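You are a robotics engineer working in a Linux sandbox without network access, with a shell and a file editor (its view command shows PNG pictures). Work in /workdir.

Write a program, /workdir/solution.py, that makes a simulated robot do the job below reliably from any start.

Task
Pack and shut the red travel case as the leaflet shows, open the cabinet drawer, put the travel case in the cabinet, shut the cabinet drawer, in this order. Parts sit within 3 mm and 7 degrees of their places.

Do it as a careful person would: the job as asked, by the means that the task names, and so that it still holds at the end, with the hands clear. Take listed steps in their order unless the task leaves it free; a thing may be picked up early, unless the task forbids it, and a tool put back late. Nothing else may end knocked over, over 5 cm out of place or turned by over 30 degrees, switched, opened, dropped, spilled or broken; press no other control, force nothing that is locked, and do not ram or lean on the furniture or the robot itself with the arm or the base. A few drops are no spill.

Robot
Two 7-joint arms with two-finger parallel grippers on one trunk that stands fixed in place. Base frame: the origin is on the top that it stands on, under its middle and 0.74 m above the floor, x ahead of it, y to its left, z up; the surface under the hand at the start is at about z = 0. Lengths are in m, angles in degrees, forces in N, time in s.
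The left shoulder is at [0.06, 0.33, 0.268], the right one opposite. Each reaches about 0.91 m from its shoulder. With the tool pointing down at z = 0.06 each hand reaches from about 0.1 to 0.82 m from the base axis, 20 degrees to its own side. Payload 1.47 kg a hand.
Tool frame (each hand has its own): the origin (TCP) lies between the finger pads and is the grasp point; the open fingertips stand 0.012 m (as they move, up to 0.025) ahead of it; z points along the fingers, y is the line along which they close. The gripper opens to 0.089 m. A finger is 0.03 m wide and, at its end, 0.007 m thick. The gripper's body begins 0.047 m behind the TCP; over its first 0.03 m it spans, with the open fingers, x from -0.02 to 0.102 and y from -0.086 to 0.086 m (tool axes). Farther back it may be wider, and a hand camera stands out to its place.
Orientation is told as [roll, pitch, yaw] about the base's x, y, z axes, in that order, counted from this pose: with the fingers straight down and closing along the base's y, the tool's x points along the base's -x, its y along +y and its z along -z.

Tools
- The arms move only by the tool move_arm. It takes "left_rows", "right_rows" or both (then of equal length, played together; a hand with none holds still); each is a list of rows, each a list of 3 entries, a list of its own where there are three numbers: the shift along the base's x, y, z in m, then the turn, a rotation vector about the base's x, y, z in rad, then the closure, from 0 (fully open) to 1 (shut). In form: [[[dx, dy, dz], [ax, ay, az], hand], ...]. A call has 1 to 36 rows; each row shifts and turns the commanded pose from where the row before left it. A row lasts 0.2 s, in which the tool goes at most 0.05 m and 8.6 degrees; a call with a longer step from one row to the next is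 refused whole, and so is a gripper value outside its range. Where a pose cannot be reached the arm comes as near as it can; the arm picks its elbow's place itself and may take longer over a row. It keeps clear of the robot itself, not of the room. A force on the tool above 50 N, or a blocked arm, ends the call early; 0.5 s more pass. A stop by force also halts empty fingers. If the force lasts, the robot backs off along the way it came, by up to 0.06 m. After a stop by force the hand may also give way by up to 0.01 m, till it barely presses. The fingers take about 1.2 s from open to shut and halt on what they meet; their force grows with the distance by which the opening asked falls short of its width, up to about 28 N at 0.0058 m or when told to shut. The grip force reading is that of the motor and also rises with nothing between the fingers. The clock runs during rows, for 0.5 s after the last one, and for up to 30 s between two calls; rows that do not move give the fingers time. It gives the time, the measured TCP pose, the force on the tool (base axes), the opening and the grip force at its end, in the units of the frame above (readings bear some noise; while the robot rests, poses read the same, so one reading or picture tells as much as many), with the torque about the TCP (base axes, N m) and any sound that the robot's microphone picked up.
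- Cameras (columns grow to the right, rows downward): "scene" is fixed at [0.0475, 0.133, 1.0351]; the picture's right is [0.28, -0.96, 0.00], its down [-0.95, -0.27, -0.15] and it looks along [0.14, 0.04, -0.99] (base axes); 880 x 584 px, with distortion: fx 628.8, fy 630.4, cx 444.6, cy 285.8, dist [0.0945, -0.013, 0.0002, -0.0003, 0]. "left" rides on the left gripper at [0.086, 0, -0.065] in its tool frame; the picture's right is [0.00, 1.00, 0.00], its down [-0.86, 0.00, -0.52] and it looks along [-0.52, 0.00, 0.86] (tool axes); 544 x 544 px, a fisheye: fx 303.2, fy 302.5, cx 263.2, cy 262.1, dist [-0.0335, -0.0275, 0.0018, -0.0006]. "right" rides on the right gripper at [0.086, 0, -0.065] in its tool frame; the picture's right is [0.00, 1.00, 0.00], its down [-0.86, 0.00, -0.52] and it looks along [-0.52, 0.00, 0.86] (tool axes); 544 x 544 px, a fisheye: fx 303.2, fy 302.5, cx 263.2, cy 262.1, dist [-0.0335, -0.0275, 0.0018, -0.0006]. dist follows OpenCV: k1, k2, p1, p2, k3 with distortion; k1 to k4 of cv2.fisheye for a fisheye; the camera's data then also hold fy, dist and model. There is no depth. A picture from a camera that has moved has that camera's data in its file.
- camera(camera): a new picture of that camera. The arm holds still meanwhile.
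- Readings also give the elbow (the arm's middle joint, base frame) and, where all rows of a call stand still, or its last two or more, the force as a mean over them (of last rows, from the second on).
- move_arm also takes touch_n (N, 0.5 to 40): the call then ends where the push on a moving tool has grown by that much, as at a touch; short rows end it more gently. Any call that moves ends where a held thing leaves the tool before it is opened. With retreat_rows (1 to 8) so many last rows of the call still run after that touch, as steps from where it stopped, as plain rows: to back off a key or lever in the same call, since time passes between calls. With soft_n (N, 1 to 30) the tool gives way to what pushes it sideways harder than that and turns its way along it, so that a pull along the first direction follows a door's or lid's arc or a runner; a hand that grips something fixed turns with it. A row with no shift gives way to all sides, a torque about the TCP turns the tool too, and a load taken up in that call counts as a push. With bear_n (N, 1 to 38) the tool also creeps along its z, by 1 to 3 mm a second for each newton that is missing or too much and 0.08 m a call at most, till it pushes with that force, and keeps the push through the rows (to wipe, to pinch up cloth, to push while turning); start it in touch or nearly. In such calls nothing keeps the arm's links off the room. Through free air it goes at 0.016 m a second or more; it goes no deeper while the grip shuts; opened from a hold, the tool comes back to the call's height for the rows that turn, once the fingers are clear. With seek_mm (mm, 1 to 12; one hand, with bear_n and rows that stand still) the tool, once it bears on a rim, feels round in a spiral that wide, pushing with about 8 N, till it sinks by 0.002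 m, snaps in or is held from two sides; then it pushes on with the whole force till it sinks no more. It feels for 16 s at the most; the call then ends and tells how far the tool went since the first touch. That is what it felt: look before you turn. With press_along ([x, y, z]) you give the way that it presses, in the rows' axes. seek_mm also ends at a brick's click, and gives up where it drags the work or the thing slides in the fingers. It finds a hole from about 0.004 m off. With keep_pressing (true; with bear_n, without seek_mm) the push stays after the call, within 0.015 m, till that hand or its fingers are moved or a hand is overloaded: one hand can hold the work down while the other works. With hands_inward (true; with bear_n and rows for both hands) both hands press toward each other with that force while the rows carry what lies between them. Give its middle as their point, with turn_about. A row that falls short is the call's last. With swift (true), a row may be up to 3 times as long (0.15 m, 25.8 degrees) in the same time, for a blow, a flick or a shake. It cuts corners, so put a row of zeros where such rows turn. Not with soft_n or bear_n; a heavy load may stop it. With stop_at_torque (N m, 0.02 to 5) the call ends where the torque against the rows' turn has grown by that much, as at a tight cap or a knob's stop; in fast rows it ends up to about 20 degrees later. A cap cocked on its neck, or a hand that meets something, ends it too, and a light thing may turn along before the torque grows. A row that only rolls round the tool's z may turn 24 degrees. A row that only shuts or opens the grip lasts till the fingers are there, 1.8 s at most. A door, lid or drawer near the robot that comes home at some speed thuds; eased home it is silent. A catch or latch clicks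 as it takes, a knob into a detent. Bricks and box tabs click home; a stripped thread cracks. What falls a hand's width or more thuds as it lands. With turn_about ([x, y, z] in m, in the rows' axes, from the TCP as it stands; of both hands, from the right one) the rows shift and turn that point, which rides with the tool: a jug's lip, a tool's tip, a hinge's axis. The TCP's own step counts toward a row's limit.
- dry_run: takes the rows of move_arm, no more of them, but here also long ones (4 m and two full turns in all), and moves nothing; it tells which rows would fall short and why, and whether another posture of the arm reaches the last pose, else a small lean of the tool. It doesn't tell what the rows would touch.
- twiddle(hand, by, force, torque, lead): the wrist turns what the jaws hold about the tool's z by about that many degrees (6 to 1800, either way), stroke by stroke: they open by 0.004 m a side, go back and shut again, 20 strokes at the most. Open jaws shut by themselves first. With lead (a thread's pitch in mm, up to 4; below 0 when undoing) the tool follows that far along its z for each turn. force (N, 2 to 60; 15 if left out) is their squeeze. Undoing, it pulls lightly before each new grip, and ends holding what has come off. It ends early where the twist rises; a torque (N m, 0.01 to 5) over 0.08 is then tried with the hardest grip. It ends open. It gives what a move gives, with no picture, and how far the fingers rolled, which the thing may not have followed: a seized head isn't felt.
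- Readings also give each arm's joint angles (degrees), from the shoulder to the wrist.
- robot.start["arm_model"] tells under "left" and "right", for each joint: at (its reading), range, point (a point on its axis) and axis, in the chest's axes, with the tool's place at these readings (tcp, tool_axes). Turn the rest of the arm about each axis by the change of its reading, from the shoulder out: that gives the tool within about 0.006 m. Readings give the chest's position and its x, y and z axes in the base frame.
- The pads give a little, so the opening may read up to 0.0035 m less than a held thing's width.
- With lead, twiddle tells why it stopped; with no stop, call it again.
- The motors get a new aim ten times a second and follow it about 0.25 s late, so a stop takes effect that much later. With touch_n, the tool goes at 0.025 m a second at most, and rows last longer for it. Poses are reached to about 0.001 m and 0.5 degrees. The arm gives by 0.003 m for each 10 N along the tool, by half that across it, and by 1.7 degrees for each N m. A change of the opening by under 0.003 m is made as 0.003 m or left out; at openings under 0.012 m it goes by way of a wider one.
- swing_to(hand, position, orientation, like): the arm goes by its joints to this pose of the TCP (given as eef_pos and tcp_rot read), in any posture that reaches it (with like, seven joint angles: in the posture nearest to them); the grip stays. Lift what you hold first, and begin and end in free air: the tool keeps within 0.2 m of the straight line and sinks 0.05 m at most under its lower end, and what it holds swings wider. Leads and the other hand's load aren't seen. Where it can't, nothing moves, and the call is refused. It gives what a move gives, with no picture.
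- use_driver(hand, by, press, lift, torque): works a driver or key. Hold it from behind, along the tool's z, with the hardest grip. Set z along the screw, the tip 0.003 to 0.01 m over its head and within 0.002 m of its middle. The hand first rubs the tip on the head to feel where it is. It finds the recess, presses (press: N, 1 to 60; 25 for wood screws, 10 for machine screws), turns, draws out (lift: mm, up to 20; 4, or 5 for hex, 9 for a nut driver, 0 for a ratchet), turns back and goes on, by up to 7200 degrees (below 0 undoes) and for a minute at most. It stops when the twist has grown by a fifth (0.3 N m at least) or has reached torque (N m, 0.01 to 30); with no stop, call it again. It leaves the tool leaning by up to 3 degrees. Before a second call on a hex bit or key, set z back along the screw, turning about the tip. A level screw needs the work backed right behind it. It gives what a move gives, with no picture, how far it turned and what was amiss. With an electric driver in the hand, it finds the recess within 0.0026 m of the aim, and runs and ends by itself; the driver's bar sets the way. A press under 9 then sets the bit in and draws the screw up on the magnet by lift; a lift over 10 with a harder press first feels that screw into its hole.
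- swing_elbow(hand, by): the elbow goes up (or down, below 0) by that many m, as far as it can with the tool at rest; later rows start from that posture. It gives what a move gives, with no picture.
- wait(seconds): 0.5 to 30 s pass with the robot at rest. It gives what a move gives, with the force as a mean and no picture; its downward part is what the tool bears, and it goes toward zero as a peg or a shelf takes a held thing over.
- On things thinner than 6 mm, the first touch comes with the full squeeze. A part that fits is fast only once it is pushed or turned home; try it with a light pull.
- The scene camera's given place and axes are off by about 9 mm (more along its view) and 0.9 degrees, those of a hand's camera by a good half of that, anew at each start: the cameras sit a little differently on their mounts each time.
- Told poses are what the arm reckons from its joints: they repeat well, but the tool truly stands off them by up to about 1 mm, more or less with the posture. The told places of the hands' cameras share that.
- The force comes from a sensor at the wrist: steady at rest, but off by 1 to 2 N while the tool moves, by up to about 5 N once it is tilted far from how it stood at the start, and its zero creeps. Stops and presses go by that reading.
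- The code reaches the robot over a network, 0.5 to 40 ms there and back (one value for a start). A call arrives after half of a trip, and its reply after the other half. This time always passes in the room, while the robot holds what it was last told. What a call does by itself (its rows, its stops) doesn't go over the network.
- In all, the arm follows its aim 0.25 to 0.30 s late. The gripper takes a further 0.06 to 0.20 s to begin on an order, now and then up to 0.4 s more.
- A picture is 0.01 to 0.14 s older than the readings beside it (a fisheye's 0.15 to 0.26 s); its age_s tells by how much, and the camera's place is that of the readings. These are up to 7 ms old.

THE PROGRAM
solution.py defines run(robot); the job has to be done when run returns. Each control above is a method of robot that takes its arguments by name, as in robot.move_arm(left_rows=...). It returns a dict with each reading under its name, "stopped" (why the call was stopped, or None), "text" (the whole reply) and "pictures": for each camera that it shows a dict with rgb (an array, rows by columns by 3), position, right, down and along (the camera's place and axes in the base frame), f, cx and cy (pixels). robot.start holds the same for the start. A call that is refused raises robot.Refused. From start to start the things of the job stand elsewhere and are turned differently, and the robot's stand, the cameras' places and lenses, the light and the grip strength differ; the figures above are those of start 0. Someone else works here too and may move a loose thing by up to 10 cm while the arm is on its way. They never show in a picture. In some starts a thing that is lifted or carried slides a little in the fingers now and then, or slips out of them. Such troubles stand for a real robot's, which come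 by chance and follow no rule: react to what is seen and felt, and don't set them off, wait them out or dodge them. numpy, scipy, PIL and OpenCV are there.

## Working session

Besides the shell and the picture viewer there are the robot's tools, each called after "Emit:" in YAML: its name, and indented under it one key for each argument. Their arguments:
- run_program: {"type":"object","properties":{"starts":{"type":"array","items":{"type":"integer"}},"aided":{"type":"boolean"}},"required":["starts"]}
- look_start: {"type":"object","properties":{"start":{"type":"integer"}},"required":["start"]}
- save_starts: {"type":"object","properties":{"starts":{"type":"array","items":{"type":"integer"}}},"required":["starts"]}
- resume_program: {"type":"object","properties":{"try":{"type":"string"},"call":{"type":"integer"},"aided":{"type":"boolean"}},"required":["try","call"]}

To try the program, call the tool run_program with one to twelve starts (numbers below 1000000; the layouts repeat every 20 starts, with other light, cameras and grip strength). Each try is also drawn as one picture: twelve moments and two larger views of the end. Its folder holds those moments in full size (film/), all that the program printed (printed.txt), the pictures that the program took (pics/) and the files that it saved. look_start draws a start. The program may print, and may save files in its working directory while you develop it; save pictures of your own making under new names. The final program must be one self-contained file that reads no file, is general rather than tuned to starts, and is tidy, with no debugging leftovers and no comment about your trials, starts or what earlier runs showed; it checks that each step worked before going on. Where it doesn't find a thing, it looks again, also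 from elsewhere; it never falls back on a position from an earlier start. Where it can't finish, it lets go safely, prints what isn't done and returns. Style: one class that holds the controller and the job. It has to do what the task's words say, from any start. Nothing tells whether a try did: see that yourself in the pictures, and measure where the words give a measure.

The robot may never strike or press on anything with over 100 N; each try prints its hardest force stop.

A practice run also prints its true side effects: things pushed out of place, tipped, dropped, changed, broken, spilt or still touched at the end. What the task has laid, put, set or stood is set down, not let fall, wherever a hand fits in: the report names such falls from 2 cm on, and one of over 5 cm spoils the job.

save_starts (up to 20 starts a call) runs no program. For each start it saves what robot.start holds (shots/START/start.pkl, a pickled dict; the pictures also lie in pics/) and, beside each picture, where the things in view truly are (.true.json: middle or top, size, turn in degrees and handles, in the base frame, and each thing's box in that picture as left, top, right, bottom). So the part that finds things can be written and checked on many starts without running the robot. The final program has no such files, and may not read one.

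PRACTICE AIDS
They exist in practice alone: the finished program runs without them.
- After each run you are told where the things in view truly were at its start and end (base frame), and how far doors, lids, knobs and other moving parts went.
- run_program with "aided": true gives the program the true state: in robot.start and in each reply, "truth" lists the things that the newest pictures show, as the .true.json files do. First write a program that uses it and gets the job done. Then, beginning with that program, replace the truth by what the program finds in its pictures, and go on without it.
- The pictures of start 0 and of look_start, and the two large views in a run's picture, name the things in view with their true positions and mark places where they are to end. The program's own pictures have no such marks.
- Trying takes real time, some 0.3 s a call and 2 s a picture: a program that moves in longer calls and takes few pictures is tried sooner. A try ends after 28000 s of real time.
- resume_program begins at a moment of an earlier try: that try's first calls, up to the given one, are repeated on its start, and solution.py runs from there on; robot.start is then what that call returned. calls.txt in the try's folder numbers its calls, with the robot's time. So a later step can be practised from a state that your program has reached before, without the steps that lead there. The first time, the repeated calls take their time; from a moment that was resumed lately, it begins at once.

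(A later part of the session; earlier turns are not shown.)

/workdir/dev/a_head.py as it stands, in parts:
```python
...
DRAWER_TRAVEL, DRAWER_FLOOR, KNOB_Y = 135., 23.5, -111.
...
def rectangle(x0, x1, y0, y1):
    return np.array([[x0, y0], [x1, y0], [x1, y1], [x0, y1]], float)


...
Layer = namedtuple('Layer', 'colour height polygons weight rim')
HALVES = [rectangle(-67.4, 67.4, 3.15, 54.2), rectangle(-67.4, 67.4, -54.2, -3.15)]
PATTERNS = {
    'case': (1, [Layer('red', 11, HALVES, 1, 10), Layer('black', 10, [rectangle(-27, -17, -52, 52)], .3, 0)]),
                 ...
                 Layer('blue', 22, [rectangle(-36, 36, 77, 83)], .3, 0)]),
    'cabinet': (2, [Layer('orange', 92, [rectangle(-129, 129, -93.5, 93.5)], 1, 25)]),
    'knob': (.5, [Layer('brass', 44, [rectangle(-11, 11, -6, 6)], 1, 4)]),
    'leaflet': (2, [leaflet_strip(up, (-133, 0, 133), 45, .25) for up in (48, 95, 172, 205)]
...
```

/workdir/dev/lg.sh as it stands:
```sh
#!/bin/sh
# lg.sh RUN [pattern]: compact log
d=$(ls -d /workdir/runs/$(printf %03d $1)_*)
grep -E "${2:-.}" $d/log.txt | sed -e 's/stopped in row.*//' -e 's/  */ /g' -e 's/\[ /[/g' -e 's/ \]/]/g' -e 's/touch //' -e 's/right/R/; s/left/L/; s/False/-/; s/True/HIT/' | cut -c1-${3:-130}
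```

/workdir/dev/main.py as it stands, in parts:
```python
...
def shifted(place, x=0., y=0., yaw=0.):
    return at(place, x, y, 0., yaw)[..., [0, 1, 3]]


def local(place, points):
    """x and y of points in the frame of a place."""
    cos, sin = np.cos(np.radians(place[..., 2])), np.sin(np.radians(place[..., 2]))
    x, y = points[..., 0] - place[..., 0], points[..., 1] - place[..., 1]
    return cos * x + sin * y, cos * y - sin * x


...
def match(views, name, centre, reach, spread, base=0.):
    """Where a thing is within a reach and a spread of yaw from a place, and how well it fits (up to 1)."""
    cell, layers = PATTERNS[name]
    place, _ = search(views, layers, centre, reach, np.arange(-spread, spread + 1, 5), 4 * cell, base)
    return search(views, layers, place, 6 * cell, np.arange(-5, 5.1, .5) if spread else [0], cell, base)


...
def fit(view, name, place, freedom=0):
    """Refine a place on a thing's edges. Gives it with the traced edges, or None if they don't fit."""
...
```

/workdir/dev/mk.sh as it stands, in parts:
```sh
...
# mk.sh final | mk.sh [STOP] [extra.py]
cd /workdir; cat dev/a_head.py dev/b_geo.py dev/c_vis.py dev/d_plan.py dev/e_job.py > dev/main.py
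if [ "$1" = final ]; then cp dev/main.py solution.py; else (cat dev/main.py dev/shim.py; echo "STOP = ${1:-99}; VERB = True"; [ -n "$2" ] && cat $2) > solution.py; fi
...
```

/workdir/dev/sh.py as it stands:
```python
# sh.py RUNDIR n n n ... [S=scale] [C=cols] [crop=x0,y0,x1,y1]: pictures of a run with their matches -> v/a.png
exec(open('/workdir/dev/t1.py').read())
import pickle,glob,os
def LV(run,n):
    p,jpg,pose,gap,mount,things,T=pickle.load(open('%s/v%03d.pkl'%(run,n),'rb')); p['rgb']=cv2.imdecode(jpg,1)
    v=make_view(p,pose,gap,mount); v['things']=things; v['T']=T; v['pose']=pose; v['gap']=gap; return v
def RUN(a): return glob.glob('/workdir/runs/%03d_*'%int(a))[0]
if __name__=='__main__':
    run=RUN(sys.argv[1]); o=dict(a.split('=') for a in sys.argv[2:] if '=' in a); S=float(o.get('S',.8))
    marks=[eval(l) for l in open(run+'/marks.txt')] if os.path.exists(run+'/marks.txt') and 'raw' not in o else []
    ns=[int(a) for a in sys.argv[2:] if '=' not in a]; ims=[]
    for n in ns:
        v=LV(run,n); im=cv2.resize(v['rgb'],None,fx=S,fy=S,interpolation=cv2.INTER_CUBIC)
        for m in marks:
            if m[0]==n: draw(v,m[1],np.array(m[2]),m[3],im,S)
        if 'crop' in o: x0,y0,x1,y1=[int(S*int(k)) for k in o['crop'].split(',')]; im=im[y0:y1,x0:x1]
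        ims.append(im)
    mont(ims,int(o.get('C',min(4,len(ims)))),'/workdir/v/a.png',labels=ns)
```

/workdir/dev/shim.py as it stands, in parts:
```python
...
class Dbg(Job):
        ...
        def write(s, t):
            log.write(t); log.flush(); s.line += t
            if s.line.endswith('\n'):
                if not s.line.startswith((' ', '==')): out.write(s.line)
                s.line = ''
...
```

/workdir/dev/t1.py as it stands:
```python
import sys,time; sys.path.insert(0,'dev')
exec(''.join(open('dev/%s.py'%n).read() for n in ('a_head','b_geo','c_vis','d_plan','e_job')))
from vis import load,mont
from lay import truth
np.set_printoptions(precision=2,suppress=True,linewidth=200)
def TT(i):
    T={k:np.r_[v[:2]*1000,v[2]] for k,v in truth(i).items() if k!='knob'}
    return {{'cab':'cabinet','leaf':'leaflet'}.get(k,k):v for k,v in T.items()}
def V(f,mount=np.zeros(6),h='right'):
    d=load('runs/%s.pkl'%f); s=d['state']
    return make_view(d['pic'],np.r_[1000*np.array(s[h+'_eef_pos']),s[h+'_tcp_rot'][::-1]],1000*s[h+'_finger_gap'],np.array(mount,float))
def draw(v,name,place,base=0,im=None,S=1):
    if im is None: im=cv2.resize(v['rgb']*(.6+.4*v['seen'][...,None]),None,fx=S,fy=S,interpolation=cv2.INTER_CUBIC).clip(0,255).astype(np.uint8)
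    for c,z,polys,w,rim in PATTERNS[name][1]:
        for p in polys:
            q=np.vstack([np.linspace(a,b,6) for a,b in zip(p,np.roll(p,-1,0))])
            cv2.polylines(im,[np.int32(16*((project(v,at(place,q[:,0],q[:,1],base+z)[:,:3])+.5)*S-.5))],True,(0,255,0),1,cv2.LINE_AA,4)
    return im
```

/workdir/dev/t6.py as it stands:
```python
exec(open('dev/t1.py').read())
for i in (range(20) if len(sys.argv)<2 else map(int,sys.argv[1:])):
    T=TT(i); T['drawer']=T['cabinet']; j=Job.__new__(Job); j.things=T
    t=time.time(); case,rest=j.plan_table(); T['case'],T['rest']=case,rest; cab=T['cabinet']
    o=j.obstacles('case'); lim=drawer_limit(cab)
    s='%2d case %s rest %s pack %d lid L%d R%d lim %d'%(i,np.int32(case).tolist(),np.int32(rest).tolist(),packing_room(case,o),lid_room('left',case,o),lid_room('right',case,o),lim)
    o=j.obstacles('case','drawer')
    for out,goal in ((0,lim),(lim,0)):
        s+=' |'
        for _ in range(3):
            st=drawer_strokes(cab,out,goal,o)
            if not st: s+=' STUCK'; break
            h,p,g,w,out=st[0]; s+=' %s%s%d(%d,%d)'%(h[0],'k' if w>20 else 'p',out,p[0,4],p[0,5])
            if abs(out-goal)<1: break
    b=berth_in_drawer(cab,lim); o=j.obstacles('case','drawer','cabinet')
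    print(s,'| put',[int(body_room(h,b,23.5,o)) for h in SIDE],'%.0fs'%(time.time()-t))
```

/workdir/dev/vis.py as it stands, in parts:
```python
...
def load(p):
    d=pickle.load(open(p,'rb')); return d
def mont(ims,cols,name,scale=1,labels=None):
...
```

```bash
cd /workdir && cat dev/lay.py; ls shots/13/pics; python - <<'E'
import json
d=json.load(open('/workdir/shots/13/pics/'+[f for f in __import__('os').listdir('/workdir/shots/13/pics') if 'scene' in f and 'true' in f][0]))
print(json.dumps(d)[:2500])
E
time python dev/t6.py
```

```text
import json,pickle,numpy as np
def truth(i):
    T={}
    for c in ['scene','left','right']:
        for t in json.load(open(f'/workdir/shots/{i}/pics/000_{c}.true.json'))['things']: T[t['name']]=t
    R=lambda a: np.array([[np.cos(np.radians(a)),-np.sin(np.radians(a))],[np.sin(np.radians(a)),np.cos(np.radians(a))]])
    o={}
    c=T['travel case']; o['case']=np.r_[c['centre'][:2]+R(c['yaw'])@[0,.0293],c['yaw']]
    c=T['pocket nail file']; o['rest']=np.r_[c['centre'][:2]+R(c['yaw'])@[0,.016],c['yaw']]
    d=T['cabinet drawer']; ax=np.array(d['axis'][:2]); ax/=np.linalg.norm(ax)
    if 'one drawer cabinet' in T: c=T['one drawer cabinet']; o['cab']=np.r_[c['centre'][:2],c['yaw']]
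    else: o['cab']=np.r_[np.array(d['handles'][0][:2])-ax*.111,np.degrees(np.arctan2(ax[1],ax[0]))%360-270]
    o['knob']=np.array(d['handles'][0])
    if 'manicure leaflet' in T: c=T['manicure leaflet']; o['leaf']=np.r_[c['centre'][:2],c['yaw']]
    return o
if __name__=='__main__':
    import cv2,sys
    sys.path.insert(0,'dev'); from vis import mont
    ims=[]
    for i in range(20):
        o=truth(i); im=np.full((270,350,3),255,np.uint8); S=330
        px=lambda P: np.int32(np.c_[180-np.atleast_2d(P)[:,1]*S,250-np.atleast_2d(P)[:,0]*S])
        def box(p,x0,x1,y0,y1,col,f=True):
            a=np.radians(p[2]); R=np.array([[np.cos(a),-np.sin(a)],[np.sin(a),np.cos(a)]])
            q=px(np.array([[x0,y0],[x1,y0],[x1,y1],[x0,y1]])@R.T+p[:2])
            cv2.fillPoly(im,[q],col) if f else cv2.polylines(im,[q],True,col)
        for v in np.arange(-.5,.8,.1): cv2.line(im,tuple(px([v,-1])[0]),tuple(px([v,1])[0]),(225,225,225)); cv2.line(im,tuple(px([-1,v])[0]),tuple(px([1,v])[0]),(225,225,225))
        box(o['case'],-.07,.07,-.057,.057,(200,0,0)); box(o['case'],-.027,-.017,-.057,.057,(0,0,0))
        box(o['rest'],-.04,.04,-.1,.1,(90,50,30)); box(o['cab'],-.129,.129,-.0935,.0935,(220,120,30)); box(o['cab'],-.12,.12,-.0935-.135,0,(220,120,30),False)
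        if 'leaf' in o: box(o['leaf'],-.21,.21,-.0965,.0965,(160,160,160))
        for c,r in (([0,0],.05),([.06,.33],.065),([.06,-.33],.065)): cv2.circle(im,tuple(px(c)[0]),int(r*S),(0,0,0))
        cv2.putText(im,str(i),(3,20),0,.7,(0,0,0),2); cv2.rectangle(im,(0,0),(349,269),(0,0,0)); ims.append(im)
    mont(ims,5,'v/a.png')
000_left.json
000_left.png
000_left.true.json
000_right.json
000_right.png
000_right.true.json
000_scene.json
000_scene.png
000_scene.true.json
{"time_s": 0.0, "things": [{"name": "travel case", "centre": [0.217, -0.016, 0.007], "size": [0.14, 0.056, 0.013], "yaw": 0.0, "tilt": 0, "foot_top_z": [0.0, 0.013], "box": [462, 283, 534, 387]}, {"name": "knurled cuticle pusher", "centre": [0.36, -0.211, 0.02], "size": [0.08, 0.006, 0.004], "yaw": -95.0, "tilt": 0, "foot_top_z": [0.018, 0.022], "box": [565, 194, 619, 208]}, {"name": "brass ear pick", "centre": [0.456, -0.22, 0.02], "size": [0.074, 0.005, 0.004], "yaw": -95.0, "tilt": 0, "foot_top_z": [0.018, 0.022], "box": [549, 137, 598, 150]}, {"name": "pocket nail file", "centre": [0.392, -0.214, 0.02], "size": [0.08, 0.009, 0.004], "yaw": -95.0, "tilt": 0, "foot_top_z": [0.018, 0.022], "box": [559, 173, 613, 188]}, {"name": "fingernail clipper", "centre": [0.328, -0.208, 0.021], "size": [0.052, 0.01, 0.007], "yaw": -95.0, "tilt": 0, "foot_top_z": [0.018, 0.025], "box": [581, 212, 618, 225]}, {"name": "slant tweezers", "centre": [0.488, -0.222, 0.021], "size": [0.078, 0.008, 0.005], "yaw": -95.0, "tilt": 0, "foot_top_z": [0.018, 0.023], "box": [542, 119, 593, 132]}, {"name": "toenail clipper", "centre": [0.424, -0.217, 0.022], "size": [0.062, 0.012, 0.007], "yaw": -95.0, "tilt": 0, "foot_top_z": [0.018, 0.025], "box": [559, 153, 602, 168]}, {"name": "cabinet drawer", "centre": [0.388, 0.283, 0.034], "handles":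 [[0.308, 0.268, 0.044]], "moves": "slides", "axis": [-0.98, -0.18, 0.0], "now": 0.0, "shut_open": [0.0, 0.135], "box": [167, 265, 354, 367]}, {"name": "one drawer cabinet", "centre": [0.416, 0.288, 0.046], "size": [0.258, 0.187, 0.092], "yaw": -80.0, "tilt": 0, "foot_top_z": [0.0, 0.092], "box": [123, 148, 351, 355]}, {"name": "tool rest", "centre": [0.408, -0.215, 0.009], "size": [0.08, 0.2, 0.018], "yaw": -95.0, "tilt": 0, "foot_top_z": [0.0, 0.018], "box": [537, 113, 630, 244]}, {"name": "travel case lid", "centre": [0.217, 0.042, 0.004], "handles": [[0.217, 0.07, 0.01]], "moves": "turns", "axis": [-1.0, -0.01, 0.0], "pivot": [0.217, 0.013, 0.014], "now": 180.0, "shut_open": [0.0, 180.0], "box": [423, 295, 492, 401]}, {"name": "knurled cuticle pusher elastic", "centre": [0.195, 0.058, 0.009], "moves": "slides", "axis": [0.0, 0.0, 1.0], "now": -0.0, "shut_open": [0.0, 0.004], "box": [445, 360, 455, 371]}, {"name": "brass ear pick elastic", "centre": [0.195, 0.042, 0.009], "moves": "slides", "axis": [0.0, 0.0, 1.0], "now": -0.0, "shut_open": [0.0, 0.004], "box": [458, 356, 466, 367]}, {"name": "manicure leaflet", "centre": [0.643, -0.111, 0.133]
 0 case [290, 60, -140] rest [246, -94, -118] pack 30 lid L-6 R19 lim 135 | lk135(-25,-20) | lk0(-25,-20) | put [27, -12] 3s
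 1 case [370, -20, -140] rest [321, -246, -39] pack 24 lid L-5 R19 lim 135 | lk135(-10,20) | lk0(-10,20) | put [23, 36] 3s
 2 case [330, 0, -140] rest [351, -219, -61] pack 32 lid L-4 R21 lim 135 | lk135(-25,-20) | lk0(-25,-20) | put [30, 31] 3s
 3 case [230, 140, -110] rest [354, -171, -121] pack 25 lid L15 R-28 lim 135 | rk135(-10,20) | rk0(-10,20) | put [73, 50] 3s
 4 case [250, 100, -100] rest [297, -103, -111] pack 22 lid L-46 R-70 lim 135 | lk135(-25,-20) | lk0(-25,-20) | put [49, 36] 3s
 5 case [350, -40, -140] rest [368, -208, -91] pack 27 lid L-10 R19 lim 135 | rk135(25,-20) | rk0(25,-20) | put [61, 68] 4s
 6 case [350, -140, -140] rest [357, -297, -81] pack 31 lid L-57 R19 lim 135 | lk135(25,35) | lk0(25,35) | put [38, 46] 3s
 7 case [330, -180, -110] rest [220, -43, -69] pack 23 lid L-68 R-17 lim 133 | lk133(-10,20) | lk0(-10,20) | put [18, 44] 2s
 8 case [290, 60, -140] rest [301, -115, -83] pack 20 lid L-6 R19 lim 135 | lk135(-25,-35) | lk0(-25,-35) | put [43, 34] 3s
 9 case [310, -140, -120] rest [207, -32, -50] pack 31 lid L-33 R-9 lim 135 | rk135(-10,0) | rk0(-10,0) | put [47, 73] 2s
10 case [190, -60, -110] rest [395, -186, -95] pack 22 lid L-94 R-51 lim 135 | rk135(-25,20) | rk0(-25,20) | put [42, 76] 3s
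11 case [330, -140, -120] rest [328, -346, -56] pack 22 lid L-44 R15 lim 135 | rk135(-10,0) | rk0(-10,0) | put [40, 77] 3s
12 case [350, -120, -140] rest [355, -291, -82] pack 26 lid L-39 R19 lim 135 | lk135(-10,-20) | lk0(-10,-20) | put [66, 62] 3s
13 case [350, -40, -140] rest [407, -215, -95] pack 39 lid L-10 R19 lim 135 | rk135(-25,20) | rk0(-25,20) | put [40, 76] 3s
14 case [330, -80, -100] rest [437, -289, -126] pack 24 lid L-7 R16 lim 135 | rk135(10,-20) | rk0(10,-20) | put [55, 58] 3s
15 case [330, -20, -140] rest [332, -194, -52] pack 22 lid L-10 R14 lim 135 | rk135(-25,0) | rk0(-25,0) | put [43, 82] 3s
16 case [330, -100, -100] rest [323, -322, -38] pack 29 lid L3 R16 lim 120 | lk120(10,-20) | lk0(10,-20) | put [15, 41] 3s
17 case [430, -260, -130] rest [281, -142, -124] pack 22 lid L-203 R19 lim 135 | lk135(-10,0) | lk0(-10,0) | put [49, 61] 3s
18 case [250, -100, -140] rest [325, -236, -28] pack 23 lid L-64 R-66 lim 135 | rk110(-10,20) rp135(0,0) | rp61(0,0) rk0(-10,0) | put [35, 46] 3s
19 case [290, -100, -100] rest [300, -419, -66] pack 21 lid L-22 R4 lim 135 | rk135(-10,0) | rk0(-10,0) | put [65, 80] 3s
real	0m58.670s
user	0m56.800s
sys	0m1.162s
```

View /workdir/start0/pics/000_scene.png

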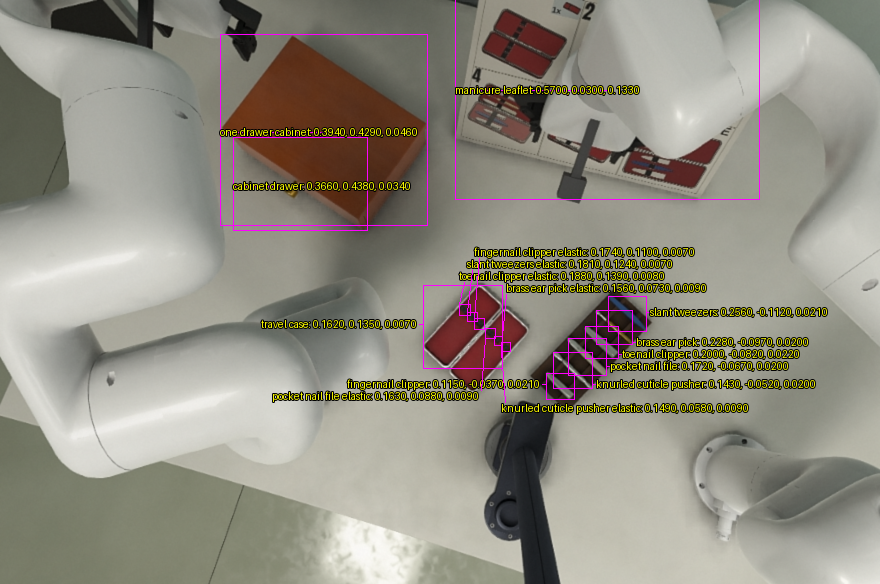

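```bash
cd /workdir && for r in 29 30 31; do echo "--- $r"; dev/lg.sh $r 'pic|knob|cabinet|stroke|==' 110 | head -30; done
```

```text
--- 29
--- 30
--- 31
== 11 shut the case call 426 t=615 real 0
 pic 1 R [285.9 25.6 142.1 133. 17.6 -0.2] j [55 2 9 129 -20 56 124] t=618
 pic 2 R [295.9 15. 81.7 133. 17.6 -0.2] j [54 8 8 133 -24 47 127] t=624
 pic 3 R [283. -61. 141.5 -136.9 17.7 -0.2] j [74 -29 -27 162 -31 29 30] t=675
== 12 clear the drawer's way call 469 t=687 real 40
 pic 4 L [283.4 234. 245.4 -137.8 17.7 -0.2] j [3 -60 27 157 8 72 59] t=700
 match cabinet [415.7 290. -80.] d [-0. 2. 0.] 0.87
 fit cabinet (array([416.5, 292.1, -79.5]), 33)
 match knob [307.4 268.8 -79.5] d [3. 67. 0.] 0.41
== 13 open the drawer call 476 t=700 real 46
 pic 5 L [286.4 235.6 245.5 -137.8 17.7 -0.2] j [3 -60 27 157 8 71 59] t=704
 match cabinet [414.5 291.7 -79.5] d [0. -2. 0.] 0.87
 fit cabinet (array([416.6, 292.4, -79.5]), 33)
 match knob [307. 269.4 -79.5] d [2.5 66.5 0.] 0.39
 stroke R
== 13 open the drawer call 510 t=743 real 73
 pic 6 L [286.8 236.2 245.8 -138. 18. 0.] j [3 -60 27 157 8 71 59] t=758
 match cabinet [414.7 292. -79.5] d [-0. -2. 0.] 0.82
 fit cabinet (array([415.1, 292.9, -79.5]), 31)
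 match knob [254.2 261.2 -79.5] d [2. 14.5 0.] 0.36
 stroke R
 pic 7 R [321.5 215.5 245.6 -99.5 18.1 0.2] j [37 14 28 103 -2 46 -15] t=789
 match cabinet [418.1 287.4 -79.5] d [6. 2. 0.] 0.87
 fit cabinet (array([419.7, 286.3, -80.4]), 29)
 match knob [174.8 247.4 -80.4] d [-2.5 -69.5 0.] 0.13
 pic 8 R [322. 215.2 305.2 -99.5 18.2 0.2] j [37 12 28 96 -1 55 -15] t=792
 match cabinet [418.1 287.4 -79.5] d [6. 2. 0.] 0.90
 fit cabinet (array([419.8, 286.8, -80.2]), 31)
 match knob [175.8 248.1 -80.2] d [-3.5 -68.5 0.] 0.09
 pic 9 R [321.3 215.4 205.9 -99.5 18.1 0.3] j [37 17 27 107 -4 40 -14] t=796grep: /workdir/runs/029_start13/log.txt: No such file or directory
grep: /workdir/runs/030_start13/log.txt: No such file or directory
```

```bash
cd /workdir && python dev/sh.py 31 4 6 7 9 S=0.75 raw=1; ls runs/029_start13 runs/030_start13; dev/lg.sh 31 . 120 | sed -n 28,75p
```

```text
runs/029_start13:
calls.txt
film
film.png
printed.txt
solution.py

runs/030_start13:
calls.txt
film
film.png
printed.txt
solution.py
 pic 4 L [283.4 234. 245.4 -137.8 17.7 -0.2] j [3 -60 27 157 8 72 59] t=700
 match cabinet [415.7 290. -80.] d [-0. 2. 0.] 0.87
 fit cabinet (array([416.5, 292.1, -79.5]), 33)
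 match knob [307.4 268.8 -79.5] d [3. 67. 0.] 0.41
== 13 open the drawer call 476 t=700 real 46
 pic 5 L [286.4 235.6 245.5 -137.8 17.7 -0.2] j [3 -60 27 157 8 71 59] t=704
 match cabinet [414.5 291.7 -79.5] d [0. -2. 0.] 0.87
 fit cabinet (array([416.6, 292.4, -79.5]), 33)
 match knob [307. 269.4 -79.5] d [2.5 66.5 0.] 0.39
 R - [298. 266.3 53.4 10.8 -24.8 19.8] off [-1.6 -0.2 -0.8] F [0.1 0. -0.6] gap 45.2 
 closed R [300. 262.6 51.7 10.5 -24.7 19.4] gap 22.4 grip 27.7 F [0.4 -6.2 -0.4]
 R - [168.6 238.7 51.4 9.9 -24.9 19.5] off [4.6 -2.5 -2.8] F [3.8 -4.1 -0.6] gap 22.4 
 stroke R
 dry run fails R [149.2 222.9 137.5 10.5 -25. 20.] [373.2 229.9 245.6 -49.5 18. 0.]
 dry run fails R [149.2 222.9 137.5 10.5 -25. 20.] [373.2 229.9 245.6 -49.5 18. 0.]
 dry run fails R [149.2 222.9 137.5 10.5 -25. 20.] [373.2 229.9 245.6 -49.5 18. 0.]
 dry run fails R [149.2 222.9 137.5 10.5 -25. 20.] [373.2 229.9 245.6 -49.5 18. 0.]
 dry run fails R [149.2 222.9 137.5 10.5 -25. 20.] [354.7 219.1 245.6 -69.5 18. 0.]
 dry run fails R [149.2 222.9 137.5 10.5 -25. 20.] [354.7 219.1 245.6 -69.5 18. 0.]
 dry run fails R [149.2 222.9 137.5 10.5 -25. 20.] [354.7 219.1 245.6 -69.5 18. 0.]
 dry run fails R [149.2 222.9 137.5 10.5 -25. 20.] [354.7 219.1 245.6 -69.5 18. 0.]
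 dry run fails R [149.2 222.9 137.5 10.5 -25. 20.] [333.6 215.1 245.6 -89.5 18. 0.]
 dry run fails R [149.2 222.9 137.5 10.5 -25. 20.] [333.6 215.1 245.6 -89.5 18. 0.]
 dry run fails R [149.2 222.9 137.5 10.5 -25. 20.] [333.6 215.1 245.6 -89.5 18. 0.]
 dry run fails R [149.2 222.9 137.5 10.5 -25. 20.] [333.6 215.1 245.6 -89.5 18. 0.]
 dry run fails R [149.2 222.9 137.5 10.5 -25. 20.] [312.5 218.7 245.6 -109.5 18. 0.]
 dry run fails R [149.2 222.9 137.5 10.5 -25. 20.] [312.5 218.7 245.6 -109.5 18. 0.]
 dry run fails R [149.2 222.9 137.5 10.5 -25. 20.] [312.5 218.7 245.6 -109.5 18. 0.]
 dry run fails R [149.2 222.9 92.5 10.5 -25. 20.] [312.5 218.7 245.6 -109.5 18. 0.]
open the drawer: the R arm stopped: 
== 13 open the drawer call 510 t=743 real 73
 elbow {'hand': 'R', 'by': 0.3} [-38 -33 -17 133 -10 78 10] [-0.043, -0.267, 0.5399] 
 pic 6 L [286.8 236.2 245.8 -138. 18. 0.] j [3 -60 27 157 8 71 59] t=758
 match cabinet [414.7 292. -79.5] d [-0. -2. 0.] 0.82
 fit cabinet (array([415.1, 292.9, -79.5]), 31)
 match knob [254.2 261.2 -79.5] d [2. 14.5 0.] 0.36
 elbow {'hand': 'R', 'by': 0.3} [43 28 27 98 -15 56 -24] [0.1752, -0.19, 0.5041] 
 R - [294.7 198.7 88.4 -79.8 0.2 0.3] off [1.2 -0.6 -0.6] F [0.3 -0.2 0.] gap 29.6 
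 closed R [293.4 198.6 89.3 -79.8 0.1 0.2] gap 11.6 grip 27.4 F [-2.3 -0.9 0.2]
 R - [212.4 184.4 89.4 -79.9 0.5 0.5] off [3.4 0.7 0.4] F [2.6 3.7 -0.1] gap 11.6 
 stroke R
 pic 7 R [321.5 215.5 245.6 -99.5 18.1 0.2] j [37 14 28 103 -2 46 -15] t=789
 match cabinet [418.1 287.4 -79.5] d [6. 2. 0.] 0.87
 fit cabinet (array([419.7, 286.3, -80.4]), 29)
 match knob [174.8 247.4 -80.4] d [-2.5 -69.5 0.] 0.13
 pic 8 R [322. 215.2 305.2 -99.5 18.2 0.2] j [37 12 28 96 -1 55 -15] t=792
 match cabinet [418.1 287.4 -79.5] d [6. 2. 0.] 0.90
 fit cabinet (array([419.8, 286.8, -80.2]), 31)
```

View /workdir/v/a.png

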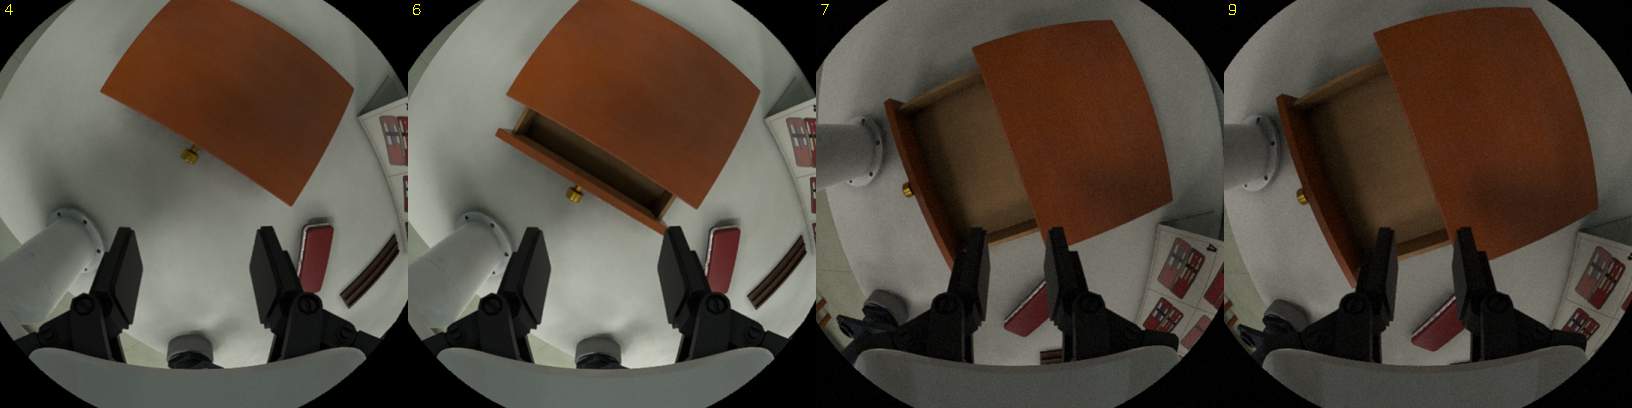

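```bash
cd /workdir && python - <<'E'
import re
def sub(f,a,b,n=1):
    s=open(f).read(); assert a in s,(f,a); open(f,'w').write(s.replace(a,b) if n==0 else s.replace(a,b,n))
sub('dev/a_head.py',"rectangle(-129, 129, -93.5, 93.5)","CABINET_TOP",0)
sub('dev/a_head.py',"PATTERNS = {","CABINET_TOP = rectangle(-126, 126, -91.5, 91.5)\nPATTERNS = {")
sub('dev/a_head.py',"""    'knob': (.5, [Layer('brass', 44, [rectangle(-11, 11, -6, 6)], 1, 4)]),""","""    'knob': (.5, [Layer('brass', 44, [rectangle(-11, 11, -6, 6)], 1, 4),
                  Layer('orange', 73, [rectangle(-60, 60, 25, 31)], .6, 0),
                  Layer('orange', 73, [rectangle(-60, 60, 12, 18)], -.6, 0)]),""")
E
cat > dev/t7.py <<'E'
exec(open('/workdir/dev/sh.py').read().split("if __name__")[0])
import io
for n in (4,5,6,7,8,9):
    v=LV(RUN(31),n); c,s=match([v],'cabinet',v['things']['cabinet'],30,60); c,e=fit(v,'cabinet',c)
    k,s2=match([v],'knob',shifted(c,0,KNOB_Y-67.5),(2,74),0)
    print(n,c,'%.2f'%s,len(e[0]),'out %.1f x %.1f score %.2f'%(KNOB_Y-local(c,k)[1],local(c,k)[0],s2))
E
python dev/t7.py; cat > dev/sub.py <<'E'
def sub(f,a,b,n=1):
    f='/workdir/dev/'+{'a':'a_head','b':'b_geo','c':'c_vis','d':'d_plan','e':'e_job'}.get(f,f)+'.py'
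    s=open(f).read(); assert a in s,(f,a); assert n==0 or s.count(a)==1,('many',f,a); open(f,'w').write(s.replace(a,b))
def between(f,a,b,new):
    f='/workdir/dev/'+{'a':'a_head','b':'b_geo','c':'c_vis','d':'d_plan','e':'e_job'}.get(f,f)+'.py'
    s=open(f).read(); i=s.index(a); j=s.index(b,i+1) if b else len(s); open(f,'w').write(s[:i]+new+s[j:])
E
```

```text
4 [415.09 288.78 -79.5 ] 0.93 46 out -1.0 x -0.5 score 0.96
5 [415.23 289.1  -79.46] 0.93 46 out -1.0 x 0.5 score 0.95
6 [413.62 289.56 -79.82] 0.88 46 out 51.0 x -0.5 score 0.91
7 [417.18 288.72 -80.5 ] 0.91 37 out 134.5 x 0.0 score 0.60
8 [417.22 288.9  -80.38] 0.94 40 out 133.5 x -0.5 score 0.63
9 [416.98 288.79 -80.48] 0.90 35 out 135.0 x -0.5 score 0.65
```

```bash
cd /workdir && ls runs/031_start13/film; python - <<'E'
import cv2,glob
fs=sorted(glob.glob('/workdir/runs/031_start13/film/*'))
im=[cv2.imread(f) for f in (fs[-1],fs[-2])]
print([i.shape for i in im])
import numpy as np
h=420
cv2.imwrite('/workdir/v/a.png',np.hstack([cv2.resize(i,(int(i.shape[1]*h/i.shape[0]),h)) for i in im]))
E
python dev/lay.py; cp v/a.png v/lay.png; python - <<'E'
import cv2,glob,numpy as np
fs=sorted(glob.glob('/workdir/runs/031_start13/film/*'))
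im=[cv2.imread(f) for f in (fs[-1],fs[-2])]
h=420
cv2.imwrite('/workdir/v/a.png',np.hstack([cv2.resize(i,(int(i.shape[1]*h/i.shape[0]),h)) for i in im]))
E
```

```text
00_525s.png
01_553s.png
02_584s.png
03_615s.png
04_648s.png
05_683s.png
06_683s.png
07_720s.png
08_762s.png
09_803s.png
10_846s.png
11_872s.png
[(400, 640, 3), (400, 640, 3)]
```

View /workdir/v/a.png

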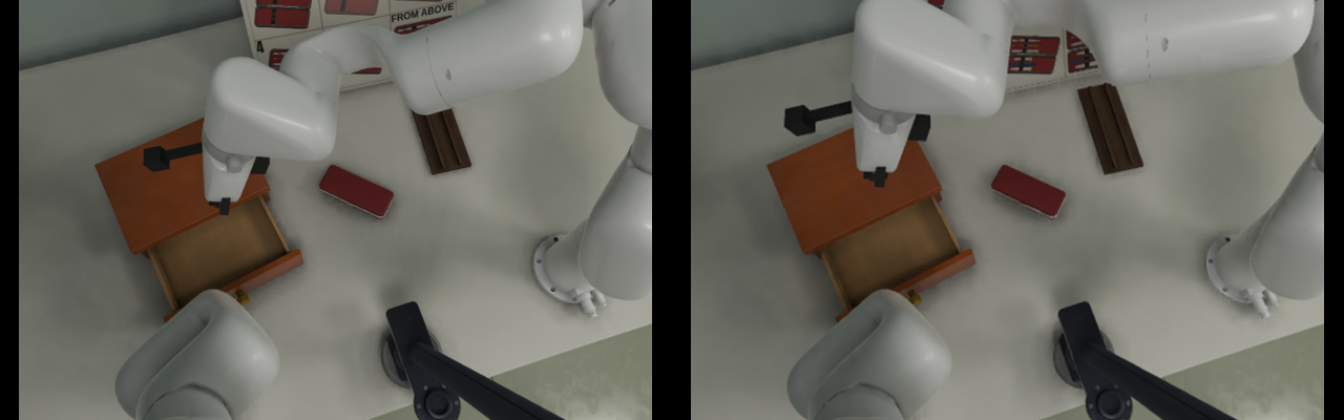

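View /workdir/v/lay.png

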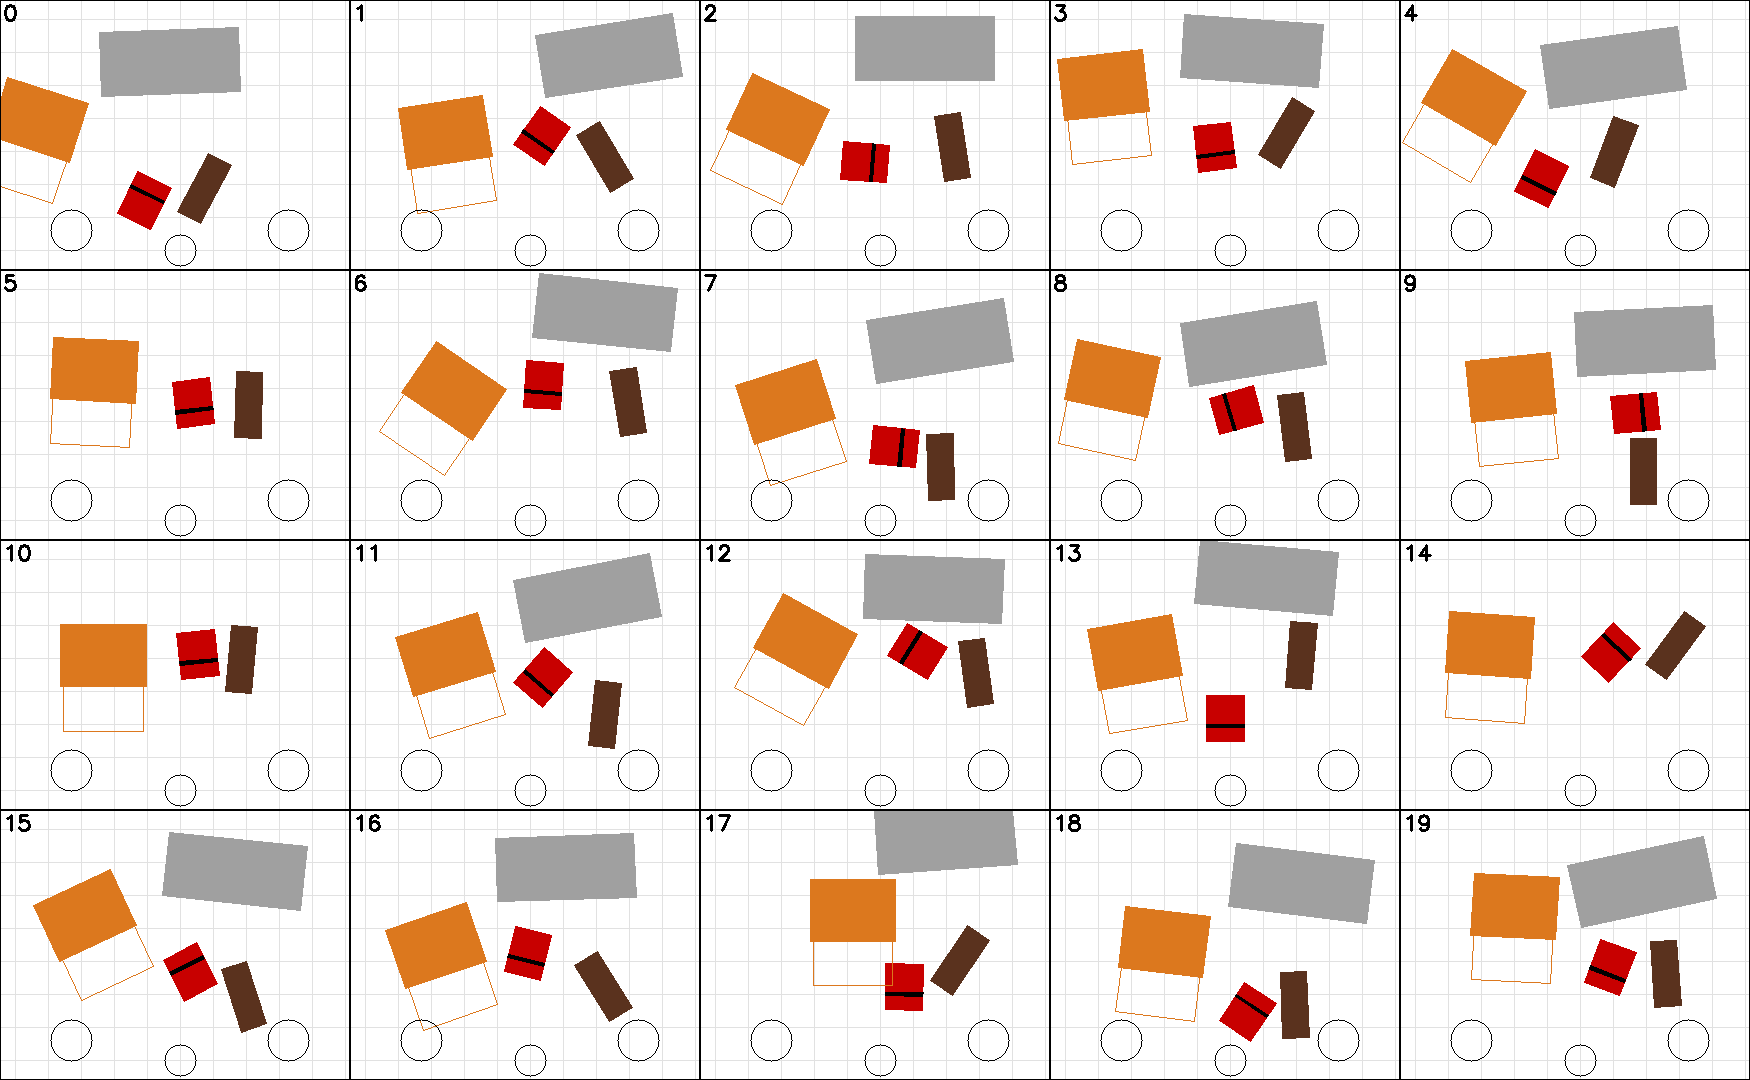

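```bash
cd /workdir && python - <<'E'
import cv2,numpy as np,sys
sys.path.insert(0,'dev'); from vis import mont
ims=[cv2.resize(cv2.cvtColor(cv2.imread(f'shots/{i}/pics/000_left.png'),cv2.COLOR_BGR2RGB),(300,300)) for i in (0,2,3,4,5,8,9,14,17,19)]
mont(ims,5,'v/a.png')
import json
for i in (0,2,3,4,5,8,9,14,17,19): print(json.load(open(f'shots/{i}/pics/000_left.json'))['position'],end=' ')
E
```

```text
[0.2899, 0.5196, 0.3944] [0.2781, 0.2859, 0.4028] [0.2904, 0.2702, 0.4093] [0.3186, 0.3994, 0.3536] [0.2676, 0.1655, 0.4019] [0.305, 0.2485, 0.385] [0.3604, 0.1193, 0.3085] [0.3363, 0.1891, 0.323] [0.303, 0.0321, 0.3947] [0.4888, 0.0743, 0.3249] 
```

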